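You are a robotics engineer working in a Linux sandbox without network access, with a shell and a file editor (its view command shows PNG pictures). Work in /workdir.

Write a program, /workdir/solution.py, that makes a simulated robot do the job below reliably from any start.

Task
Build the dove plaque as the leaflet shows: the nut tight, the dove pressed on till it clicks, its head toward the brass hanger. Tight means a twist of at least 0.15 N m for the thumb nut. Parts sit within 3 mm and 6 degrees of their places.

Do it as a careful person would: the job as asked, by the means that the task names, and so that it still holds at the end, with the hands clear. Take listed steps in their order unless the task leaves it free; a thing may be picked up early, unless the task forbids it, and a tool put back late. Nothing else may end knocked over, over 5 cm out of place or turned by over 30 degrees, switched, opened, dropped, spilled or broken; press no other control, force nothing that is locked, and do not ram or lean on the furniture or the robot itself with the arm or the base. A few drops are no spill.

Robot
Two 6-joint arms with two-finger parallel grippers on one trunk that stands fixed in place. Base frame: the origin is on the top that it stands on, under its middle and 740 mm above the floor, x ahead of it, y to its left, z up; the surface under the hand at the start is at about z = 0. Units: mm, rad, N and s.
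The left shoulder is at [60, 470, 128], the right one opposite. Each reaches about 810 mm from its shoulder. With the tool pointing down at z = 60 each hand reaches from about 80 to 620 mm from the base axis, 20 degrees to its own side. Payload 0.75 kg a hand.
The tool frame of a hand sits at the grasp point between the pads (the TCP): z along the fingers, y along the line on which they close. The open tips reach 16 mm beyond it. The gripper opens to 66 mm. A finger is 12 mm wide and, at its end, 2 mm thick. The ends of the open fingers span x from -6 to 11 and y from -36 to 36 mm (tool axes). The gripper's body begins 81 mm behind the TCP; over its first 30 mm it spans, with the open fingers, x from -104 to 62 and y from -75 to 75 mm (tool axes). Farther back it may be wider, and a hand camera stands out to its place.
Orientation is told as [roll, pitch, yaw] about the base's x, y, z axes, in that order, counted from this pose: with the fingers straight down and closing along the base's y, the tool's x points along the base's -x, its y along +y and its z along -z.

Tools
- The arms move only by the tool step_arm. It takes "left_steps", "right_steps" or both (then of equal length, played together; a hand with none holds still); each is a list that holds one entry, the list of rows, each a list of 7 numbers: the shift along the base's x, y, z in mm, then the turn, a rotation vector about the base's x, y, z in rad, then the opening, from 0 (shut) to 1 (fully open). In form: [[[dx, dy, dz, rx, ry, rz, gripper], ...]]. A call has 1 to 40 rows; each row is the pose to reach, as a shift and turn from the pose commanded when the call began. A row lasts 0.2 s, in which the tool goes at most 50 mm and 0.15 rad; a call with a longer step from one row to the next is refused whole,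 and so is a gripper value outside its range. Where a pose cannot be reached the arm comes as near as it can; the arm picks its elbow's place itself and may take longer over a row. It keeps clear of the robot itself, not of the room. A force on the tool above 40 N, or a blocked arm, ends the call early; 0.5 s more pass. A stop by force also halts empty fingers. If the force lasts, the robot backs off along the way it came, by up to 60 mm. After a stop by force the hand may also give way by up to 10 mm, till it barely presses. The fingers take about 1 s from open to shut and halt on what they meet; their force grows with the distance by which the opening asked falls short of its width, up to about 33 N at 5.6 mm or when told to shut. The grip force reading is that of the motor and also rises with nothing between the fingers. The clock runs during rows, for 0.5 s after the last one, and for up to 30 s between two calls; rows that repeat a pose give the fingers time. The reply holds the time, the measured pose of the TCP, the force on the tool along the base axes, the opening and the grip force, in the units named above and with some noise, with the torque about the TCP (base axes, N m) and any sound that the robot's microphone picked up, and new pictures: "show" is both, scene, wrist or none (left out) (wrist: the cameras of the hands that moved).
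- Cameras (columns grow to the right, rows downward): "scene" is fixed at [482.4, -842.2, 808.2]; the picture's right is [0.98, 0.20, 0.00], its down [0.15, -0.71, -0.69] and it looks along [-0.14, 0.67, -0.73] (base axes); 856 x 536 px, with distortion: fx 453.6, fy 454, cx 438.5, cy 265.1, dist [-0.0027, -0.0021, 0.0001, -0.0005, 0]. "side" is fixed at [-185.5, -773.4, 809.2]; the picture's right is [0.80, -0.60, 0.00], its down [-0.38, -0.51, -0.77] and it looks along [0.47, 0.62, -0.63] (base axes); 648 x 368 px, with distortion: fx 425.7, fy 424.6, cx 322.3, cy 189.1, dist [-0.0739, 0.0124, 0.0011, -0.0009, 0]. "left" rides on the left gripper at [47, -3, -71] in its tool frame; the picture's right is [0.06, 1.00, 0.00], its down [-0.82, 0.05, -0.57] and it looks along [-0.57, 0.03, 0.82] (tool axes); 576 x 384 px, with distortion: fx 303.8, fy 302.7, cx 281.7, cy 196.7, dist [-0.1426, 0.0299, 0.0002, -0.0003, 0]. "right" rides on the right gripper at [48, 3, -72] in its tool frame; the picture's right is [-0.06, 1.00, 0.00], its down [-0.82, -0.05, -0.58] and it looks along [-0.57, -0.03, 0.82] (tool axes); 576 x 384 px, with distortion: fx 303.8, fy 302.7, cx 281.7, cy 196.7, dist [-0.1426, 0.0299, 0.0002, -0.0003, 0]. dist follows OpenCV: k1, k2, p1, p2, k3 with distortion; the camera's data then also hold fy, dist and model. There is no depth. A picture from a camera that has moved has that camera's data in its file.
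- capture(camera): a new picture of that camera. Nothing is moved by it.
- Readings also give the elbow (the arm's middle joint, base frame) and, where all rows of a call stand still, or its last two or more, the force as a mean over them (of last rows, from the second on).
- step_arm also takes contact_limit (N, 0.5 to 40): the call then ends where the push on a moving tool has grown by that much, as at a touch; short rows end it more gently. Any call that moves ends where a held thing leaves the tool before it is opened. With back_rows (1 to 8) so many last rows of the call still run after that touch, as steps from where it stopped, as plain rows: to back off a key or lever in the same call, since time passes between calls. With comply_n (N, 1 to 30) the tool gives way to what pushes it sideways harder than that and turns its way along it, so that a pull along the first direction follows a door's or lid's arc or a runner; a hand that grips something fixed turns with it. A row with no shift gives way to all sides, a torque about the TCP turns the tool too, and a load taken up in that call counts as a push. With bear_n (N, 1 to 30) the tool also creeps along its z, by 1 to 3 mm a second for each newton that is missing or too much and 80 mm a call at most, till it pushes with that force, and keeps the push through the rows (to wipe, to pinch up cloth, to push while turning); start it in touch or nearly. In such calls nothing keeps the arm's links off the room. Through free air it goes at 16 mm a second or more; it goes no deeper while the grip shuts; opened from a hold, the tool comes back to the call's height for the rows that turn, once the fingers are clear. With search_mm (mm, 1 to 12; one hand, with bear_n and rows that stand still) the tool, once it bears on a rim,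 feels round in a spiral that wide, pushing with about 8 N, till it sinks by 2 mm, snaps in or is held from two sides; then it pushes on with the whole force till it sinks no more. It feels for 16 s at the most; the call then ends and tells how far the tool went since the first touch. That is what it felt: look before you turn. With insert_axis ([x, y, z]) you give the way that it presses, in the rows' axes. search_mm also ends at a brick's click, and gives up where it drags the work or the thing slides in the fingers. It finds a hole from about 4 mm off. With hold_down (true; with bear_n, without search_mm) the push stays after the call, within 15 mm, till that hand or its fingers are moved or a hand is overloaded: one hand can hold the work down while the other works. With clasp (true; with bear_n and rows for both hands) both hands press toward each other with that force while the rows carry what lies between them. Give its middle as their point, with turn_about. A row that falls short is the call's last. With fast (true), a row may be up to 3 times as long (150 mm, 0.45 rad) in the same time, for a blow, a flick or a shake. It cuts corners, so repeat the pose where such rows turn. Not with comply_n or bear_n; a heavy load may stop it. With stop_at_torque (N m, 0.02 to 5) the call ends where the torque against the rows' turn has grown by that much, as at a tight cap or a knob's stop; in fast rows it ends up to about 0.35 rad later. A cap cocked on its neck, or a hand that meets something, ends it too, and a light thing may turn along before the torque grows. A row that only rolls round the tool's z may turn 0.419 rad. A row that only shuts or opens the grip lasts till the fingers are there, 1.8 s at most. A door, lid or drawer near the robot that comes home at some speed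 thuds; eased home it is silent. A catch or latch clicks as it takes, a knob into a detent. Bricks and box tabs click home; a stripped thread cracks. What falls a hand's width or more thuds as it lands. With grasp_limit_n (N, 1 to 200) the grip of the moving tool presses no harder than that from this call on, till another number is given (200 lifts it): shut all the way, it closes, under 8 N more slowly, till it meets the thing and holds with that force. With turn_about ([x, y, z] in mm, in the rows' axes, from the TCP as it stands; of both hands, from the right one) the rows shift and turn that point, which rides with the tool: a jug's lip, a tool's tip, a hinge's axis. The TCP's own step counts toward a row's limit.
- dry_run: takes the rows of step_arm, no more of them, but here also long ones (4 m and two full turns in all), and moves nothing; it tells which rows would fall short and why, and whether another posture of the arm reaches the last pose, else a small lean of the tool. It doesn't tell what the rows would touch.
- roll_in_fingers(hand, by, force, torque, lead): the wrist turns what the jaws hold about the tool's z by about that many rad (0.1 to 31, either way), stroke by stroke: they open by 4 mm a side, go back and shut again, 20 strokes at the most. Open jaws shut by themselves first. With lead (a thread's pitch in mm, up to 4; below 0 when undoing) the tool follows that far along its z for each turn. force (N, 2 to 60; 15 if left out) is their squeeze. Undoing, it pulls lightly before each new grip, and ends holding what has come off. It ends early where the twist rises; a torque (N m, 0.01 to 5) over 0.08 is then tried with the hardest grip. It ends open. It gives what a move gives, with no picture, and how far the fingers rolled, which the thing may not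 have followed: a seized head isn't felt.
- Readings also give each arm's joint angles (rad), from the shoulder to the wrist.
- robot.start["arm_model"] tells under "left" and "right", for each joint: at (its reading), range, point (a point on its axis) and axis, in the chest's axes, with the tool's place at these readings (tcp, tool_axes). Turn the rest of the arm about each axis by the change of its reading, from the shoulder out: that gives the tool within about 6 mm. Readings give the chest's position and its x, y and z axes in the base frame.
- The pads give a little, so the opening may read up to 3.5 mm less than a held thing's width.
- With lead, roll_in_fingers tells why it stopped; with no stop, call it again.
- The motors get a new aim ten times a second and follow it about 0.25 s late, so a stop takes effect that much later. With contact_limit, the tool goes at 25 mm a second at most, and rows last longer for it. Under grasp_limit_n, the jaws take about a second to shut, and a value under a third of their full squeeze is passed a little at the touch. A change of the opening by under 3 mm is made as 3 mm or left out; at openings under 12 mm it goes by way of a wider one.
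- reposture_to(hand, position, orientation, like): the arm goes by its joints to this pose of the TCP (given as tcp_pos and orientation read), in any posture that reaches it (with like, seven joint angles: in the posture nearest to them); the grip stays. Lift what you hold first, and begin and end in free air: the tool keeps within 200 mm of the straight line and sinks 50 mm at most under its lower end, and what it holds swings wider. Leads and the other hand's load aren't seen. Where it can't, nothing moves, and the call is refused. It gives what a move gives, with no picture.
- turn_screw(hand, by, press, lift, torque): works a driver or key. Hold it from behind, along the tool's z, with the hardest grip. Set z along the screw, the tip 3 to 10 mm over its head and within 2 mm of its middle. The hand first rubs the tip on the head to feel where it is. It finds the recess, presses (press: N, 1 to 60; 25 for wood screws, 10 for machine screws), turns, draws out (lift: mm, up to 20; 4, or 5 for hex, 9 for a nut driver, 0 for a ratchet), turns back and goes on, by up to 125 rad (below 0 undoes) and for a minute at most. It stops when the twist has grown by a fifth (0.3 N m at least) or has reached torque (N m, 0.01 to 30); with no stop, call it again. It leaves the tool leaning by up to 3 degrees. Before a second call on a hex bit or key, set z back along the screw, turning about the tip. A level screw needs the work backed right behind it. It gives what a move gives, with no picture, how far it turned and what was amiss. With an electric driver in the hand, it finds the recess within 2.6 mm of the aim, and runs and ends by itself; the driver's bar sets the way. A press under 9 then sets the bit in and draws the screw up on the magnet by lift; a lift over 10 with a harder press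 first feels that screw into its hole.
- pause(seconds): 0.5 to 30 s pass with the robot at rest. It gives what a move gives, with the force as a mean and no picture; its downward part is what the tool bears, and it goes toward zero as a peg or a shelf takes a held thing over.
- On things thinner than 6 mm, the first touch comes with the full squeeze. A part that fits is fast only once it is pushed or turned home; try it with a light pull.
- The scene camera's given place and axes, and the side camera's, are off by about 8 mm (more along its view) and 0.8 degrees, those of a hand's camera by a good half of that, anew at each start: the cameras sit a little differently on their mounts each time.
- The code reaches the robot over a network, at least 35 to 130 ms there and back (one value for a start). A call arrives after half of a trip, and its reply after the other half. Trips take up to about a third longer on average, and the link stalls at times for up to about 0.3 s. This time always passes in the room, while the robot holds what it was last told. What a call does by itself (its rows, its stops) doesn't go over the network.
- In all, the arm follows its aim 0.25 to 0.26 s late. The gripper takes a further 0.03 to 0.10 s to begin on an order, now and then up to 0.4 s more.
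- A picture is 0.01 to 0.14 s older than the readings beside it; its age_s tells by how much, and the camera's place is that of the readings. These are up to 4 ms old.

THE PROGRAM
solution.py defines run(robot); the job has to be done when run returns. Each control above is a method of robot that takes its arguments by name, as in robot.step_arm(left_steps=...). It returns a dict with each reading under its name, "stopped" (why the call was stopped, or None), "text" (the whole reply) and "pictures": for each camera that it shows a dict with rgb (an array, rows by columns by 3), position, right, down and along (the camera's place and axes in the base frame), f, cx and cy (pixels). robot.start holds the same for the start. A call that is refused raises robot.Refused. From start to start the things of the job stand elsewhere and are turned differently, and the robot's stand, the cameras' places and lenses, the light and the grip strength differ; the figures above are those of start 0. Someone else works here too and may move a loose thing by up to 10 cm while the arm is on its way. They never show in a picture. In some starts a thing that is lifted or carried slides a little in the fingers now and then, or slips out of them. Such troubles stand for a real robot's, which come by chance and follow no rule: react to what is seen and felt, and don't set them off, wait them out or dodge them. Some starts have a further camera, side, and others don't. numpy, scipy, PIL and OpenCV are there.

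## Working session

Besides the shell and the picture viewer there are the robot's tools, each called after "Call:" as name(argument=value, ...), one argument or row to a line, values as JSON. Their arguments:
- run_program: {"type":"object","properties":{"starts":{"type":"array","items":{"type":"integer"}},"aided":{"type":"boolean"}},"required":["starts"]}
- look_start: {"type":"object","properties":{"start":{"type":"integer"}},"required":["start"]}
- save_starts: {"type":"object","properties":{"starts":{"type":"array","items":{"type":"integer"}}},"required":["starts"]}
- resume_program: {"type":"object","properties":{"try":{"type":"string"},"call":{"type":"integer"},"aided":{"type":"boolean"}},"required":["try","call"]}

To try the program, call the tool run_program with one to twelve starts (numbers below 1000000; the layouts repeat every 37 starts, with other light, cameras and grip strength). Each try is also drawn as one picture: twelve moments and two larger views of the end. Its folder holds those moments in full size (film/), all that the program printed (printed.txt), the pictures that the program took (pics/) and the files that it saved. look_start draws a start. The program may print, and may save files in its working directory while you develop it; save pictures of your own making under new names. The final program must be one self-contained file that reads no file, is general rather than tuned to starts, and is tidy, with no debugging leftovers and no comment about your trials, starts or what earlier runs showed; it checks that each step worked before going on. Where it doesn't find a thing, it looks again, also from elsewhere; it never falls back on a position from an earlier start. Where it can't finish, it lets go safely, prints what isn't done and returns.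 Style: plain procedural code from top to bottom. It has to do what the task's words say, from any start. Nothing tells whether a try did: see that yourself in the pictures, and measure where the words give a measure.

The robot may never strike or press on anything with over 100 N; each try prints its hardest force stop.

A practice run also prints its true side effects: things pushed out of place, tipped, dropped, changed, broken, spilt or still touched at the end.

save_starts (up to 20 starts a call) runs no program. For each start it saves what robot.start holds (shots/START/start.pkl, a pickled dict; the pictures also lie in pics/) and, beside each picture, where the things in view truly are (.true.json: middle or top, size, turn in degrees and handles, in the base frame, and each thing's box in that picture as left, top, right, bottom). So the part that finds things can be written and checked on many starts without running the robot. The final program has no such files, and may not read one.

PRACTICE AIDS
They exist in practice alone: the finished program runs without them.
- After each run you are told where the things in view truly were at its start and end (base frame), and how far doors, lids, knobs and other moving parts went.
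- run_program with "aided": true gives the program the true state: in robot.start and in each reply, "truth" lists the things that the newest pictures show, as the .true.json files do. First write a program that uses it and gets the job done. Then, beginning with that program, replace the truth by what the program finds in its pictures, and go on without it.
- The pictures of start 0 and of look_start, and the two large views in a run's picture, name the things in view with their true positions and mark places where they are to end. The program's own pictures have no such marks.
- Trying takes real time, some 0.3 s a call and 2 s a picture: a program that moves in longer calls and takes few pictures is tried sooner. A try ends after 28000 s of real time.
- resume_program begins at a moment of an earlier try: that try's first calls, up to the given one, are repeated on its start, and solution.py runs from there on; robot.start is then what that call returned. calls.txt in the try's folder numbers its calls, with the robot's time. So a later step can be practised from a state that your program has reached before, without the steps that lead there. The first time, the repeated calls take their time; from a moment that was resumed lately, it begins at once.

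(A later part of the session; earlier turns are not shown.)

View /workdir/tmp/a.png

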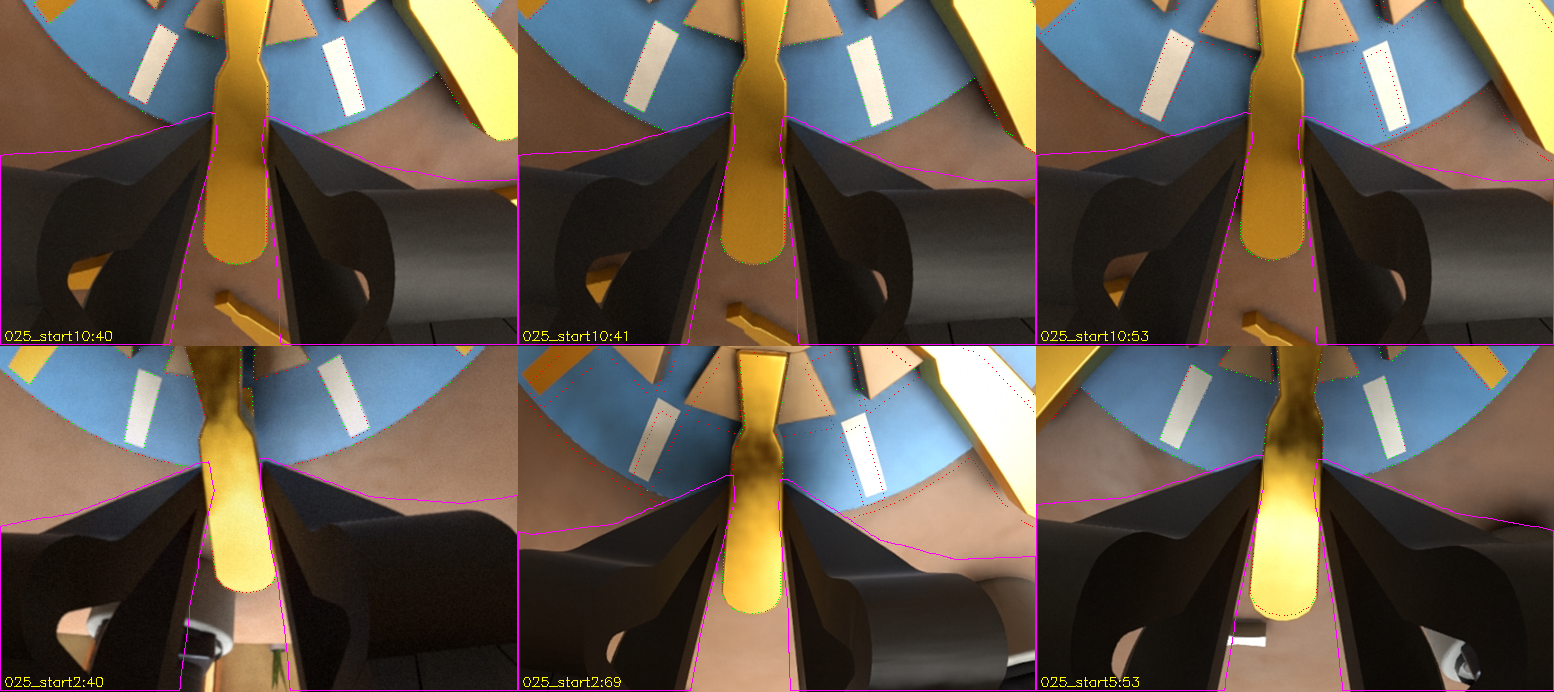

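```bash
cd /workdir && cat mk.sh rs.sh && wc -l src/* && cat src/10_head* src/20_kin* src/30_models*
```

```text
#!/bin/bash
# usage: mk.sh [tail files]  -> solution.py = src/* + tails ; without tails, lines ending in '# DEV' are dropped
cd /workdir
if [ $# = 0 ]; then cat src/*.py | grep -v '# DEV$' > solution.py; else cat src/*.py "$@" > solution.py; fi
python3 -m py_compile solution.py && wc -l solution.py
#!/bin/bash
# rs.sh RUNDIR CALL [tails] : build solution.py for resume_program
cd /workdir; python3 -c "print('RESUME=',($2,open('runs/$1/ck%04d.pkl'%$2,'rb').read()))" > dev/resume.py; shift; shift; ./mk.sh dev/log.py dev/resume.py "$@"
   93 src/10_head.py
   51 src/20_kin.py
   95 src/30_models.py
  312 src/40_vision.py
  161 src/50_arms.py
  138 src/60_room.py
  216 src/70_find.py
  204 src/80_hands.py
  241 src/85_rays.py
  219 src/90_centre.py
   92 src/95_run.py
 1822 total
"""Builds the dove plaque: long rays, short rays, clamp disc, thumb nut, dove.

The arms' readings are some millimetres and degrees off, while the dovetails have half a
millimetre of play. So every part is measured with the hand cameras, by fitting a model of
its edges, and each move is reckoned from what the camera of the moving hand sees.
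Units are mm, rad and N. A pose is a 4 x 4 matrix.
"""
import cv2
import numpy as np
from scipy.ndimage import gaussian_filter1d
from scipy.optimize import least_squares
from scipy.spatial.transform import Rotation

HANDS = ("left", "right")
inv = np.linalg.inv
norm = np.linalg.norm


class Record:
    """Some values kept together by name."""

    def __init__(self, **values):
        self.__dict__.update(values)


class Mishap(Exception):
    """A step has not worked and is to be tried again."""


class Lost(Mishap):
    """A thing has to be looked for before the step is tried again."""


class Unfinished(Exception):
    """The job cannot be taken any further."""


# ---------------------------------------------------------------- poses

def pose(position=(0, 0, 0), turn=(0, 0, 0)):
    """The pose with this position and this rotation vector."""
    result = np.eye(4)
    result[:3, :3] = cv2.Rodrigues(np.array(turn, float))[0]
    result[:3, 3] = position
    return result


def flat(x, y, yaw, z=0.0):
    return pose((x, y, z), (0, 0, yaw))


def six(frame):
    """A pose as its position and rotation vector in one array."""
    return np.r_[frame[:3, 3], Rotation.from_matrix(frame[:3, :3]).as_rotvec()]


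def from_six(values):
    return pose(values[:3], values[3:6])


def carry(frame, points):
    return np.asarray(points, float) @ frame[:3, :3].T + frame[:3, 3]


def yaw_of(frame):
    return np.arctan2(frame[1, 0], frame[0, 0])


def tilt_of(frame):
    return np.arccos(np.clip(abs(frame[2, 2]), 0, 1))


def levelled(frame, z=0.0):
    return flat(frame[0, 3], frame[1, 3], yaw_of(frame), z)


def shifted(frame, shift):
    return pose(shift) @ frame


def raised(frame, height):
    return shifted(frame, (0, 0, height))


def wrap(angle):
    return (angle + np.pi) % (2 * np.pi) - np.pi


def apart(first, second):
    """The level distance between two poses."""
    return norm(first[:2, 3] - second[:2, 3])


# ---------------------------------------------------------------- the arms' geometry

SHOULDER = {"left": np.array([60.0, 470.0, 128.0]), "right": np.array([60.0, -470.0, 128.0])}
UPPER_ARM = np.array([59.55, 0.0, 300.0])
FOREARM = 300.0
HAND_LENGTH = 199.75
DOWN = np.diag([-1.0, 1.0, -1.0, 1.0])
FLANGE = np.array([[0.0, 0.0, 1.0], [0.0, 1.0, 0.0], [-1.0, 0.0, 0.0]])
JOINT_LOW = np.array([-3.0, -1.75, 0.45, -1.5, 0.15, -3.02])
JOINT_HIGH = np.array([3.0, 1.17, 3.05, 1.5, 2.16, 3.02])


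def about(axis, angle):
    result = np.eye(3)
    first, second = (axis + 1) % 3, (axis + 2) % 3
    result[first, first] = result[second, second] = np.cos(angle)
    result[second, first] = np.sin(angle)
    result[first, second] = -result[second, first]
    return result


def tool_pose(hand, joints):
    upper = about(2, joints[0]) @ about(1, joints[1])
    fore = upper @ about(1, joints[2] - np.pi / 2)
    result = np.eye(4)
    result[:3, :3] = fore @ about(0, joints[3]) @ about(1, joints[4]) @ about(0, joints[5]) @ FLANGE
    result[:3, 3] = SHOULDER[hand] + upper @ UPPER_ARM + fore[:, 0] * FOREARM + result[:3, 2] * HAND_LENGTH
    return result


def joint_angles(hand, tool):
    """The elbow-up joint angles for a tool pose; beyond reach, those of the stretched arm."""
    wrist = tool[:3, 3] - tool[:3, 2] * HAND_LENGTH - SHOULDER[hand]
    upper, crank = norm(UPPER_ARM), np.arctan2(UPPER_ARM[0], UPPER_ARM[2])
    bend = np.arccos(np.clip((wrist @ wrist - upper ** 2 - FOREARM ** 2) / (2 * upper * FOREARM), -1, 1))
    waist = np.arctan2(wrist[1], wrist[0])
    lean = np.arctan2(np.hypot(wrist[0], wrist[1]), wrist[2])
    lean -= np.arctan2(FOREARM * np.sin(bend), upper + FOREARM * np.cos(bend))
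    rest = (about(2, waist) @ about(1, lean + bend - np.pi / 2)).T @ tool[:3, :3] @ FLANGE.T
    return np.array([waist, lean - crank, bend + crank, np.arctan2(rest[1, 0], -rest[2, 0]),
                     np.arccos(np.clip(rest[0, 0], -1, 1)), np.arctan2(rest[0, 1], rest[0, 2])])


def read_joints(reply, hand):
    """The joint angles of a reply, taken from its tool pose, which is told more finely."""
    tool = np.eye(4)
    tool[:3, :3] = Rotation.from_euler("xyz", reply[hand + "_orientation"]).as_matrix() @ DOWN[:3, :3]
    tool[:3, 3] = reply[hand + "_tcp_pos"]
    return joint_angles(hand, tool)


# ---------------------------------------------------------------- the parts' shapes
# A model is a list of prisms. Its origin lies on its underside: on the axis of the plate, the
# disc and the nut, under the dove's socket, and at the dovetail's end of a ray. Its x points to
# the plate's hanger, to the dove's head and to a ray's round end.

TABLE, BLUE, WOOD, WHITE, GOLD, RED, STEEL, FINGER = range(8)
TOP_COLOUR = np.array([(130, 95, 75), (80, 140, 200), (220, 170, 110), (235, 230, 220),
                       (200, 140, 30), (205, 60, 60), (150, 150, 150), (30, 28, 26)], float)
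WALL_COLOUR = TOP_COLOUR * np.array([1, 0.6, 0.45, 0.7, 0.7, 0.6, 1, 1])[:, None]

PLATE_RADIUS, PLATE_TOP, TEETH_TOP, BOLT_TOP = 94.2, 9.0, 16.5, 61.0
SLOT_END, SLOT_MOUTH = 33.8, 53.75
RAY_HEIGHT, DISC_HEIGHT, NUT_HEIGHT = 12.0, 18.0, 11.0
SLOT_ANGLE = np.pi / 6


def prism(outline, bottom, top, tone, sharp=True):
    """An upright prism over an anticlockwise outline, with points sampled along that outline.

    Only the edges of a sharp prism are fitted; the others merely hide what lies behind them.
    """
    outline = np.asarray(outline, float)
    corners, points, ways = [], [], []
    for start, end in zip(outline, np.roll(outline, -1, axis=0)):
        length = norm(end - start)
        pieces, samples = int(length / 12) + 1, int(length / 1.8) + 1
        corners += [start + (end - start) * i / pieces for i in range(pieces)]
        points += [start + (end - start) * (i + 0.7) / (samples + 0.4) for i in range(samples)]
        ways += [(end - start) / length] * samples
    return Record(corners=np.array(corners), points=np.array(points), ways=np.array(ways),
                  bottom=bottom, top=top, tone=tone, sharp=sharp)


def ellipse(length, width, sides=48, x=0.0, first=0.0):
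    angles = first + np.arange(sides) * 2 * np.pi / sides
    return np.c_[x + length * np.cos(angles), width * np.sin(angles)]


def mirrored(half):
    """The whole outline of a shape whose left half is given from its front to its back."""
    return list(half) + [(x, -y) for x, y in reversed(half) if y > 0]


def turned(outline, angle):
    return np.asarray(outline, float) @ about(2, angle)[:2, :2].T


def ray_model(length, widest, dovetail, tone):
    tip = [(widest[0] + (length - widest[0]) * np.cos(a), widest[1] * np.sin(a)) for a in np.radians([0, 30, 60, 90])]
    return [prism(mirrored(tip + dovetail), 0, RAY_HEIGHT, tone)]


def plate_model():
    slot = [(SLOT_MOUTH, -5.0), (SLOT_END, -6.95), (SLOT_END, 6.95), (SLOT_MOUTH, 5.0)]
    stripe = [(59.0, -4.1), (90.4, -4.1), (90.4, 4.1), (59.0, 4.1)]
    model = [prism(ellipse(PLATE_RADIUS, PLATE_RADIUS, 72), 0, PLATE_TOP - 0.3, BLUE)]
    model += [prism(turned(stripe, k * SLOT_ANGLE), PLATE_TOP, PLATE_TOP, GOLD if k % 2 else WHITE)
              for k in range(12)]
    model.append(prism(np.vstack([turned(slot, k * SLOT_ANGLE) for k in range(12)]), PLATE_TOP, TEETH_TOP, WOOD))
    model.append(prism(ellipse(2.8, 2.8, 12), TEETH_TOP, BOLT_TOP, STEEL, sharp=False))
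    return model


DOVE_FEATHERS = [(9.6, 0), (9.5, 11.3), (19.3, 19.5), (29.3, 31.6), (35.6, 41.7), (38.4, 48.6), (38.0, 52.0),
                 (34.4, 51.7), (25.1, 44.4), (26.1, 54.3), (24.6, 57.3), (21.3, 56.0), (14.2, 46.1),
                 (12.7, 52.2), (10.6, 54.5), (7.6, 52.6), (4.0, 43.2), (0.5, 46.3), (-2.5, 44.2), (-3.7, 35.8),
                 (-6.5, 35.7), (-8.2, 32.3), (-6.6, 24.1), (-3.6, 18.0), (1.3, 12.1), (0.3, 5.0), (-21.4, 5.8),
                 (-27.0, 10.0), (-34.1, 13.2), (-40.4, 14.7), (-45.6, 14.5), (-47.5, 11.5), (-45.6, 8.4),
                 (-51.0, 7.0), (-52.8, 3.8), (-48.4, 0)]

MODELS = {
    "plate": plate_model(),
    "long ray": ray_model(106.4, (91.6, 13.1), [(25.7, 7.15), (19.55, 4.1), (0, 6.05)], GOLD),
    "short ray": ray_model(75.2, (64.0, 10.4), [(25.9, 6.9), (19.9, 4.35), (0, 6.35)], WHITE),
    "disc": [prism(ellipse(55, 55, 64), 0, 6.4, RED), prism(ellipse(19.6, 19.6, 36), 6.4, 18.5, RED),
             prism(ellipse(3.5, 3.5, 16), 20, 20, FINGER)],
    "hanger": [prism(ellipse(15.3, 15.3, 24, x=123.4), 0, 3, GOLD), prism(ellipse(7, 7, 16, x=123.4), 3.1, 3.1, TABLE)],
    "nut": [prism(ellipse(13.8, 13.8, 24), 0, NUT_HEIGHT, GOLD)],
    "dove": [prism(mirrored(DOVE_FEATHERS), 0, 5.6, WHITE),
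             prism(ellipse(8.5, 8.5, 16, x=31), 6, 14, WHITE, sharp=False),
             prism(ellipse(27, 11.3, 24), 0, 17, WHITE, sharp=False)],
}

# The room that a thing takes on the table: circles along its x, each as (x, radius).
FOOTPRINTS = {
    "plate": [(0, 95)],
    "plaque": [(0, 143)],
    "long ray": [(6, 7), (20, 7), (34, 8), (49, 10), (64, 11), (79, 13), (93, 14)],
    "short ray": [(6, 7), (20, 7), (34, 8), (49, 9), (64, 11)],
    "disc": [(0, 55)],
    "nut": [(0, 14)],
    "dove": [(2, 61)],
}
```

```bash
cd /workdir && cat src/40_vision* src/50_arms*
```

```text
# ---------------------------------------------------------------- pictures

# A finger's outline as the hand camera sees it, in tool axes with y counted from the pad's face:
# its near edge, the corners of its tip and its far edge.
FINGER_EDGES = np.array([[(14.36, 14.9, -14.0), (8.3, 2.05, 16.0)], [(8.3, 0.25, 16.2), (-1.3, 0.0, 15.75)],
                         [(-1.3, 0.0, 15.75), (-15.7, 3.96, -24.0)]])
FINGER_COVER = np.array([(30, 70, -42), (23, 30, -38), (19, 19, -28), (15.2, 14.9, -14), (12.2, 8.5, 1), (9.3, 2, 17),
                         (9.3, -0.6, 17), (-1.8, -0.8, 17), (-8.5, 1.2, -4), (-15.7, 3.2, -24), (-24, 4, -50),
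                         (-24, 3, -80), (0, 70, -80), (25, 70, -60)])


def project(picture, points):
    """The pixels of points given in the camera's axes."""
    k1, k2, p1, p2, k3 = picture["dist"]
    depth = np.maximum(points[..., 2], 5.0)
    x, y = np.clip(points[..., 0] / depth, -3, 3), np.clip(points[..., 1] / depth, -3, 3)
    r2 = x * x + y * y
    gain = 1 + r2 * (k1 + r2 * (k2 + r2 * k3))
    return np.stack([picture["f"] * (x * gain + 2 * p1 * x * y + p2 * (r2 + 2 * x * x)) + picture["cx"],
                     picture["fy"] * (y * gain + p1 * (r2 + 2 * y * y) + 2 * p2 * x * y) + picture["cy"]], -1)


def sample(image, pixels, outside=0, smooth=True):
    """The image's values at a table of pixels."""
    pixels = pixels.astype(np.float32)
    return cv2.remap(image, pixels[..., 0], pixels[..., 1], cv2.INTER_LINEAR if smooth else cv2.INTER_NEAREST,
                     borderValue=(outside,) * 4)


def fill(image, pixels, value):
    cv2.fillPoly(image, [np.round(pixels * 16).astype(np.int32)], value, shift=4)


def camera_axes(picture):
    """The camera's pose as a picture tells it."""
    left, _, right = np.linalg.svd(np.array([picture["right"], picture["down"], picture["along"]]).T)
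    result = pose(picture["position"])
    result[:3, :3] = left @ right
    return result


def finger_mask(picture, mount, gap):
    mask = np.zeros(picture["rgb"].shape[:2], np.uint8)
    outline = np.vstack([np.linspace(a, b, 4, endpoint=False)
                         for a, b in zip(FINGER_COVER, np.roll(FINGER_COVER, -1, axis=0))])
    for side in (1, -1):
        fill(mask, project(picture, carry(inv(mount), (outline + (0, gap / 2, 0)) * (1, side, 1))), 1)
    return mask > 0


def ramp(values, zero, one):
    return np.clip((values - zero) / (one - zero), 0, 1)


def recoloured(shot, rgb):
    return Record(**{**vars(shot), "rgb": rgb})


def yellowness(shot):
    """The picture as a measure that is high on gold, whatever it mirrors and also where it glints."""
    _, green, blue = shot.rgb.transpose(2, 0, 1)
    yellow = ramp(np.log((green + 6) / (blue + 6)), 0.3, 0.9)
    return np.dstack([50 * np.minimum(yellow + ramp(green, 232, 252), 1)] * 3)


def colour_maps(shot):
    """For each tone, how much each pixel looks like it (0 to 1); under FINGER, what is hidden."""
    if shot.maps is None:
        red, green, blue = np.log(cv2.GaussianBlur(shot.rgb, (0, 0), 0.7) + 6).transpose(2, 0, 1)
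        warmth, purple = (red - blue) / 2, red + blue - 2 * green
        table = (abs(warmth - 0.31) < 0.19) & (abs(purple - 0.03) < 0.12) & (red > 4.0) & ~shot.fingers
        small = cv2.resize(np.dstack([warmth * table, purple * table, green * table, table]).astype(np.float32),
                           None, fx=0.125, fy=0.125, interpolation=cv2.INTER_AREA)
        small = cv2.GaussianBlur(small, (0, 0), 4) + 0.02 * cv2.GaussianBlur(small, (0, 0), 16)
        small += 1e-3 * np.array([0.3, 0.02, 4.55, 1], np.float32)
        near = cv2.resize(small[..., :3] / small[..., 3:], shot.fingers.shape[::-1])
        cooler, purple, brighter = near[..., 0] - warmth, purple - near[..., 1], green - near[..., 2]
        lit = ramp(red, 3.4, 3.8)
        grain = cv2.GaussianBlur(abs(cv2.GaussianBlur(green, (0, 0), 1) - cv2.GaussianBlur(green, (0, 0), 2)), (0, 0), 1.5)
        shot.maps = {
            TABLE: ramp(abs(cooler), 0.14, 0.08) * ramp(abs(purple), 0.14, 0.08) * ramp(grain, 0.016, 0.008),
            BLUE: ramp(warmth, -0.05, -0.2) * ramp(blue, 3.6, 4.0),
            WHITE: ramp(cooler, 0.06, 0.14) * ramp(brighter, 0.15, 0.35) * ramp(warmth, -0.15, -0.05),
            GOLD: ramp(purple - ramp(brighter, 0.08, 0.3) * 0.3, -0.14, -0.3) * lit * ramp(warmth, -0.1, 0.0),
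            RED: ramp(purple, 0.25, 0.5) * lit,
            FINGER: np.maximum(shot.fingers, ramp(np.maximum(red, blue) - near[..., 2], -0.3, -0.55)
                               * ramp(warmth, 0.25, 0.15)).astype(np.float32),
        }
    return shot.maps


# ---------------------------------------------------------------- fitting models to edges

def render(shot, scene):
    """Paints a scene, a list of (model, pose in the camera's axes), as labels, layer by layer from below.

    Prism number n shows as 2n + 2 on its walls and 2n + 3 on its top; 0 is the table, 1 a finger.
    """
    labels = np.zeros(shot.fingers.shape, np.uint8)
    prisms = [(part, frame) for model, frame in scene for part in model]
    floors = carry(inv(scene[0][1]), [frame[:3, 3] for _, frame in prisms])[:, 2]
    tops = np.round(floors + [part.top for part, _ in prisms], 2)
    levels = np.unique(tops)
    for below, level in zip([-np.inf, *levels], levels):
        faces = []
        for number, (part, frame) in enumerate(prisms):
            if floors[number] + part.bottom < level + 0.01 and tops[number] >= level:
                heights = np.clip(np.array([below, level]) - floors[number], part.bottom, part.top)
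                low, high = (project(shot.picture, carry(frame, np.insert(part.corners, 2, z, axis=1))) for z in heights)
                if np.ptp(heights) > 0.02:
                    walls = np.stack([low, np.roll(low, -1, axis=0), np.roll(high, -1, axis=0), high], axis=1)
                    for wall in np.round(walls * 16).astype(np.int32):
                        cv2.fillConvexPoly(labels, wall, 2 * number + 2, shift=4)
                if tops[number] == level:
                    faces.append((high, 2 * number + 3))
        for outline, label in faces:
            fill(labels, outline, label)
    labels[shot.fingers] = 1
    tones = np.array([TABLE, FINGER] + [part.tone for part, _ in prisms for _ in range(2)])
    colours = np.where((np.arange(len(tones)) % 2 == 1)[:, None], TOP_COLOUR[tones], WALL_COLOUR[tones])
    return labels, tones, colours


def edge_pixels(picture, frame, points, ways):
    """The pixels of edge points and the normals there that point out of the shape."""
    pixels = project(picture, carry(frame, points))
    along = project(picture, carry(frame, points + 0.1 * ways)) - pixels
    along /= np.maximum(norm(along, axis=1), 1e-9)[:, None]
    return pixels, np.c_[-along[:, 1], along[:, 0]]


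def visible_edges(shot, scene, numbers):
    """The edge points of some things of a scene that should show, in the first one's axes, with the change of colour there.

    The walls of gold mirror what lies before them, so their foot is of no use on blue.
    """
    labels, tones, colours = render(shot, scene)
    prisms = [(part, frame, index in numbers) for index, (model, frame) in enumerate(scene) for part in model]
    found = []
    for number, (part, frame, wanted) in enumerate(prisms):
        for z, label in ((part.top, 2 * number + 3), (part.bottom, 2 * number + 2)):
            if not (wanted and part.sharp) or (label % 2 == 0 and part.top == part.bottom):
                continue
            points, ways = np.insert(part.points, 2, z, axis=1), np.insert(part.ways, 2, 0, axis=1)
            pixels, normals = edge_pixels(shot.picture, frame, points, ways)
            around = sample(labels, pixels[:, None] + normals[:, None] * np.array([-2.6, -1.5, 1.5, 2.8])[:, None],
                            outside=1, smooth=False)
            inner, outer = around[:, 1], around[:, 2]
            use = (inner == label) & (around[:, 0] // 2 == number + 1) & (outer != label) & (outer == around[:, 3])
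            use &= (outer != 1) & (tones[outer] != STEEL) & (outer != 2 * number + 3)
            if part.tone == GOLD:
                use &= (tones[outer] != GOLD) & ((tones[outer] != BLUE) | (label % 2 == 1))
            change = colours[outer] - colours[inner]
            change /= np.maximum(norm(change, axis=1), 1e-9)[:, None]
            change[(tones[outer] == GOLD) | (part.tone == GOLD)] = 0
            own = inv(scene[numbers[0]][1]) @ frame
            found.append((carry(own, points[use]), ways[use] @ own[:3, :3].T, change[use]))
    return [np.concatenate(column) for column in zip(*found)]


def find_edges(image, pixels, normals, change, reach):
    """Looks along each normal for the edge whose colour changes as expected; gives its offset and strength."""
    steps = np.arange(-reach - 2, reach + 2.01, 0.5)
    profiles = sample(image, pixels[:, None] + normals[:, None] * steps[:, None])
    slopes = 2 * gaussian_filter1d(profiles, 1.4, axis=1, order=1)[:, 3:-3]
    steps = steps[3:-3]
    size = norm(slopes, axis=2) + 1e-6
    agreement = np.where(change.any(axis=1)[:, None], np.einsum("nsc,nc->ns", slopes, change) / size, 1)
    strength = size * ramp(agreement, -0.1, 0.4)
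    peaks = (strength[:, 1:-1] >= strength[:, :-2]) & (strength[:, 1:-1] > strength[:, 2:])
    merit = peaks * np.sqrt(strength[:, 1:-1]) * np.exp(-0.5 * (steps[1:-1] / (reach + 1)) ** 2)
    best, rows = merit.argmax(axis=1) + 1, np.arange(len(pixels))
    before, peak, after = (strength[rows, best + k] for k in (-1, 0, 1))
    offset = steps[best] + 0.25 * (before - after) / np.minimum(before - 2 * peak + after, -1e-6)
    return offset, peak * (merit.max(axis=1) > 0)


def leash(spread, pivot=(0, 0, 0)):
    """The information matrix of a pose that may be off by these shifts and turns about a pivot."""
    lever = np.eye(6)
    lever[:3, 3:] = np.cross(pivot, np.eye(3))
    return lever.T @ np.diag(1 / np.asarray(spread, float) ** 2) @ lever


def fit_edges(shot, edges, frame, prior, stiffness, reach):
    """Moves a pose, held toward a prior, till the edge points lie on the picture's edges.

    Gives the pose, the share of the points that have found their edge, and the information matrix.
    """
    points, ways, change = edges
    pixels, normals = edge_pixels(shot.picture, frame, points, ways)
    offset, strength = find_edges(shot.rgb, pixels, normals, change, reach)
    goals, weight = pixels + normals * offset[:, None], ramp(strength, 3, 9)
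    nudges = np.diag([0.01] * 3 + [0.0001] * 3)

    def misses(trial):
        return ((project(shot.picture, carry(trial, points)) - goals) * normals).sum(axis=1)

    miss = misses(frame)
    slopes = np.array([(misses(frame @ from_six(nudge)) - miss) / nudge.max() for nudge in nudges]).T
    for scale in np.geomspace(0.6 * reach, 0.2 * reach + 0.1, 6):
        trust = weight / (1 + (miss / scale) ** 2) ** 2
        information = slopes.T @ (slopes * trust[:, None])
        pull = slopes.T @ (trust * miss) + stiffness @ six(inv(prior) @ frame)
        frame = frame @ from_six(-np.linalg.solve(information + stiffness, pull))
        miss = misses(frame)
    return frame, np.mean((weight > 0.3) & (abs(miss) < 0.9)), information


def fit_thing(shot, scene, numbers, stiffness, reaches=(6, 4, 2.5, 1.5), riders=()):
    """Fits some things of a scene as one body and gives the first one's pose; the riders merely move with them."""
    scene = list(scene)
    prior = scene[numbers[0]][1]
    fit = Record(frame=prior)
    for reach in reaches:
        edges = visible_edges(shot, scene, numbers)
        if len(edges[0]) < 12:
            return Record(frame=fit.frame, share=0.0, count=0, shown=0, information=np.zeros((6, 6)))
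        before = fit.frame
        fit.frame, fit.share, fit.information = fit_edges(shot, edges, before, prior, stiffness, reach)
        fit.shown, fit.count = len(edges[0]), int(fit.share * len(edges[0]))
        for number in {*numbers, *riders}:
            scene[number] = (scene[number][0], fit.frame @ inv(before) @ scene[number][1])
    return fit


def fit_part(shot, scene, kind, frame, stiffness, reaches=(6, 4, 2.5, 1.5)):
    """Fits a thing that lies about at a pose, before a scene. This pose and the fitted one are in the base's axes."""
    fit = fit_thing(shot, scene + [(MODELS[kind], inv(shot.camera) @ frame)], [len(scene)], stiffness, reaches)
    fit.frame = shot.camera @ fit.frame
    return fit


def find_mount(shot, nominal):
    """Where the camera sits on its hand, told by where it sees the open fingers."""
    points, ways = [], []
    for side in (1, -1):
        for (start, end), count in zip((FINGER_EDGES + (0, shot.gap / 2, 0)) * (1, side, 1), (20, 8, 20)):
            points.append(start + np.linspace(0.1, 0.9, count)[:, None] * (end - start))
            ways.append(np.tile(side * (end - start) / norm(end - start), (count, 1)))
    points, ways = np.vstack(points), np.vstack(ways)
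    frame = inv(nominal)
    normals = edge_pixels(shot.picture, frame, points, ways)[1]
    light = cv2.GaussianBlur(np.log(shot.rgb.max(axis=2) + 15), (0, 0), 2)
    shifts = np.mgrid[-10:10.1:1, -10:10.1:1, -18:18.1:2].reshape(3, -1).T
    pixels = project(shot.picture, carry(frame, points)[None] + shifts[:, None])
    rise = sample(light, pixels + normals) - sample(light, pixels - normals)
    fitted = shifted(frame, shifts[np.clip(rise, -0.1, 0.1).mean(axis=1).argmax()])
    edges = points, ways, np.full((len(points), 3), 3 ** -0.5)
    brightened = recoloured(shot, 20 * np.sqrt(shot.rgb))
    for reach in (5, 3, 1.5):
        fitted, share, _ = fit_edges(brightened, edges, fitted, frame, leash([8] * 3 + [0.004] * 3), reach)
    return inv(fitted), share


# ---------------------------------------------------------------- searching from above

def sharpness(shot, points):
    """How finely a shot resolves a level surface at these points."""
    return shot.camera[2, 3] * (100 / norm(points - shot.camera[:3, 3], axis=-1)) ** 3


def overhead(shots, tone, centre, half, step, z):
    """The plane at height z from straight above, its rows running along y: where it has a tone, and where it is seen."""
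    line = np.arange(-half, half + 1) * step
    x, y = np.meshgrid(centre[0] + line, centre[1] + line)
    plane = np.dstack([x, y, np.full_like(x, z)])
    match, seen, weight = np.zeros((3, *x.shape), np.float32)
    for shot in shots:
        maps, points = colour_maps(shot), carry(inv(shot.camera), plane).astype(np.float32)
        pixels = project(shot.picture, points)
        shown = (1 - sample(maps[FINGER], pixels, outside=1)) * (points[..., 2] > 20)
        trust = shown * sharpness(shot, plane)
        match += trust * sample(maps[tone], pixels)
        weight += trust
        seen = np.maximum(seen, shown)
    return seen * match / (weight + 1e-6), seen


def template(scene, tone, yaw, half, step, rim):
    """A scene from above as two masks, each summing to 1: where a tone shows, and a rim round that."""
    image = np.zeros((2 * half + 1,) * 2, np.uint8)
    for part, frame in sorted(((part, frame) for model, frame in scene for part in model),
                              key=lambda entry: entry[0].top + entry[1][2, 3]):
        outline = carry(flat(0, 0, yaw) @ frame, np.insert(part.corners, 2, 0, axis=1))[:, :2]
        fill(image, outline / step + half, int(part.tone == tone))
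    distance = cv2.distanceTransform(1 - image, cv2.DIST_L2, 3) * step
    around = (distance > rim[0]) & (distance <= rim[1])
    return (image / image.sum()).astype(np.float32), (around / around.sum()).astype(np.float32)


def search(shots, scene, tone, z, centre, radius, yaws, step, rim):
    """Matches a scene's plan with the pictures round a place; gives the best places as (score, pose)."""
    size = max(norm(carry(frame, np.insert(part.corners, 2, 0, axis=1))[:, :2], axis=1).max()
               for model, frame in scene for part in model if part.tone == tone)
    half, reach = int((size + rim[1]) / step) + 1, int(radius / step) + 1
    match, seen = overhead(shots, tone, centre, half + reach, step, z)
    best = np.full((2 * reach + 1,) * 2, -1, np.float32)
    best_yaw = np.zeros_like(best)
    for yaw in yaws:
        inside, around = (cv2.matchTemplate(match, mask, cv2.TM_CCORR)
                          / (0.92 * cv2.matchTemplate(seen, mask, cv2.TM_CCORR) + 0.08)
                          for mask in template(scene, tone, yaw, half, step, rim))
        better = inside - around > best
        best[better], best_yaw[better] = (inside - around)[better], yaw
    window = np.ones((2 * int(12 / step) + 1,) * 2, np.uint8)
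    rows, columns = np.nonzero((best >= cv2.dilate(best, window)) & (best > 0.15))
    places = [(best[r, c], flat(centre[0] + (c - reach) * step, centre[1] + (r - reach) * step, best_yaw[r, c]))
              for r, c in zip(rows, columns)]
    return sorted(places, key=lambda place: -place[0])


# ---------------------------------------------------------------- moving the arms
# A joint trails its command, by its load and by its friction. An arm's record keeps how far
# each command leads at present (lead) and which way each joint went last (ways).

def true_tool(arm, joints):
    """Where the tool truly is at these readings."""
    return arm.stand @ tool_pose(arm.hand, joints + arm.errors)


def aim(arm, tool):
    """The readings at which the tool truly has this pose."""
    return wrap(joint_angles(arm.hand, inv(arm.stand) @ tool) - arm.errors)


def reach_of(arm, frame):
    return norm(frame[:2, 3] - SHOULDER[arm.hand][:2])


def trail(arm, joints, ways):
    """By how much the commands have to lead for the joints to get to these readings, going these ways."""
    reach = reach_of(arm, tool_pose(arm.hand, joints)) / 1000
    return (np.array([0, -51 * reach, -7, 0, 0, 0]) + ways * np.array([3, 3 + 35 * reach, 5, 2, 4, 2])) / 1000


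def take_readings(arm, reply):
    arm.reply = reply
    arm.joints = read_joints(reply, arm.hand)
    arm.tool = true_tool(arm, arm.joints)
    arm.gap = reply[arm.hand + "_finger_gap"]
    arm.heard += str(reply.get("heard", ""))


def row_count(arm, here, there, step):
    """In how many rows the joints get from here to there if the tool goes at most that far in each."""
    tools = [tool_pose(arm.hand, joints) for joints in np.linspace(here, there, 7)]
    strides = np.array([six(inv(a) @ b) for a, b in zip(tools, tools[1:])])
    return int(6 * max(norm(strides[:, :3], axis=1).max() / step, norm(strides[:, 3:], axis=1).max() / 0.14)) + 1


def as_rows(arm, commands):
    base = tool_pose(arm.hand, arm.joints + arm.lead)
    tools = [tool_pose(arm.hand, joints) for joints in commands]
    rows = [np.r_[tool[:3, 3] - base[:3, 3], six(tool @ inv(base))[3:], arm.grip].tolist() for tool in tools]
    return {arm.hand + "_steps": [rows]}


def note_stop(arm):
    """After a stop the command rests where the arm has come to rest."""
    arm.ways = np.zeros(6)
    arm.lead = trail(arm, arm.joints, arm.ways)


def send(arm, commands):
    """Plays joint commands, each as one row or as few as will do."""
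    path = []
    for here, there in zip([arm.joints + arm.lead] + commands, commands):
        path += list(np.linspace(here, there, row_count(arm, here, there, 46) + 1)[1:])
    for first in range(0, len(path), 40):
        part = path[first:first + 40]
        take_readings(arm, arm.robot.step_arm(**as_rows(arm, part)))
        if arm.reply["stopped"]:
            note_stop(arm)
            raise Mishap(f"the {arm.hand} arm was stopped: {arm.reply['stopped']}")
        arm.lead = part[-1] - arm.joints


def move_joints(arm, stations, step=42.0):
    """Goes through a list of readings. After a long way, where the joints have got to tells their lead anew."""
    start, commands = arm.joints, []
    surplus = np.clip(arm.lead - trail(arm, start, arm.ways), -0.008, 0.008)
    for here, there in zip([start] + stations, stations):
        ways = np.where(abs(there - here) > 0.002, np.sign(there - here), arm.ways)
        leg = np.linspace(here, there, row_count(arm, here, there, step) + 1)
        for joints in leg[1:] if ways[1] == arm.ways[1] else leg:
            commands.append(joints + trail(arm, joints, ways) + surplus * np.exp(-3 * abs(joints - start).max()))
        arm.ways = ways
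    send(arm, commands + commands[-1:])
    if abs(arm.joints - start).max() > 0.4:
        usual = trail(arm, arm.joints, arm.ways)
        arm.lead = usual + np.clip(0.7 * (arm.lead - usual), -0.015, 0.015)


def move(arm, *tools, step=42.0):
    move_joints(arm, [aim(arm, tool) for tool in tools], step)


def settle(arm, joints):
    """Brings all joints but the shoulder finely to readings close by, with a dying wiggle that frees them of friction."""
    joints = np.r_[joints[0], arm.joints[1], joints[2:]]
    arm.ways = np.zeros(6)
    usual = trail(arm, joints, arm.ways)
    swing = np.array([10, 0, -22, 10, 22, 10]) / 1000 * min(1, reach_of(arm, arm.tool) / 300)
    send(arm, [joints + usual + swing * size for size in (-0.5, 0.9, -0.82, 0.74, -0.66, 0.58, -0.5, 0.42, -0.34, 0, 0)])
    arm.lead += (usual - arm.lead) * (0.5, 0, 0.5, 0.5, 0.5, 0.5)


def hover(arm, tool, height):
    """Settles the arm about so high above a pose that the shoulder alone can then take it to."""
    joints = aim(arm, tool)
    above = joints - (0, height / reach_of(arm, tool), 0, 0, 0, 0)
    for _ in range(3):
        spare = (above[1] - arm.joints[1]) * reach_of(arm, tool)
        if not -4 < spare < 7 or abs(above - arm.joints).max() > 0.06:
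            move_joints(arm, [above], step=20)
    settle(arm, joints)


def sink(arm, depth, elbow=0.0):
    """Lets the shoulder alone, which keeps the other joints as they are, take the command so much lower."""
    ways = np.r_[arm.ways[0], np.sign(depth), arm.ways[2:]]
    start = arm.joints + arm.lead + trail(arm, arm.joints, ways) - trail(arm, arm.joints, arm.ways)
    end = start + (0, depth / reach_of(arm, arm.tool), elbow, 0, 0, 0)
    arm.ways = ways
    send(arm, list(np.linspace(start, end, int(abs(depth) / 5) + 2)))


def lower(arm, depth, nudges):
    """Sinks the tool so far, with at most so many nudges more where it falls short; tells how much of the way is left."""
    goal = arm.tool[2, 3] - depth
    if depth > 10:
        sink(arm, depth - 6)
    if arm.tool[2, 3] > goal + 0.5:
        sink(arm, min(arm.tool[2, 3] - goal, 10))
    for _ in range(nudges):
        if arm.tool[2, 3] > goal + 0.8:
            sink(arm, 0.0035 * reach_of(arm, arm.tool))
    return arm.tool[2, 3] - goal


def turn_wrist(arm, turns):
    """Lets the wrist alone turn the command through these rotation vectors in tool axes."""
    wrist = tool_pose(arm.hand, arm.joints + arm.lead) @ pose((0, 0, -HAND_LENGTH))
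    send(arm, [joint_angles(arm.hand, wrist @ pose(turn=turn) @ pose((0, 0, HAND_LENGTH))) for turn in turns])


def set_grip(arm, gap):
    arm.grip = min(1.0, gap / 66)
    send(arm, [arm.joints + arm.lead])


def make_shot(arm, picture):
    """A picture from the arm's camera with all that is known about it."""
    return Record(picture=picture, rgb=picture["rgb"].astype(np.float32), arm=arm, joints=arm.joints, gap=arm.gap,
                  camera=arm.tool @ arm.mount, fingers=finger_mask(picture, arm.mount, arm.gap), maps=None)


def look(arm):
    return make_shot(arm, arm.robot.capture(camera=arm.hand)["pictures"][arm.hand])


def new_arm(robot, hand):
    picture = robot.start["pictures"][hand]
    arm = Record(robot=robot, hand=hand, errors=np.zeros(6), stand=np.eye(4), ways=np.zeros(6), grip=1.0, held=None,
                 heard="")
    take_readings(arm, robot.start)
    arm.lead = trail(arm, arm.joints, arm.ways)
    arm.mount = inv(tool_pose(hand, arm.joints)) @ camera_axes(picture)
    arm.mount, share = find_mount(make_shot(arm, picture), arm.mount)
    return arm
```

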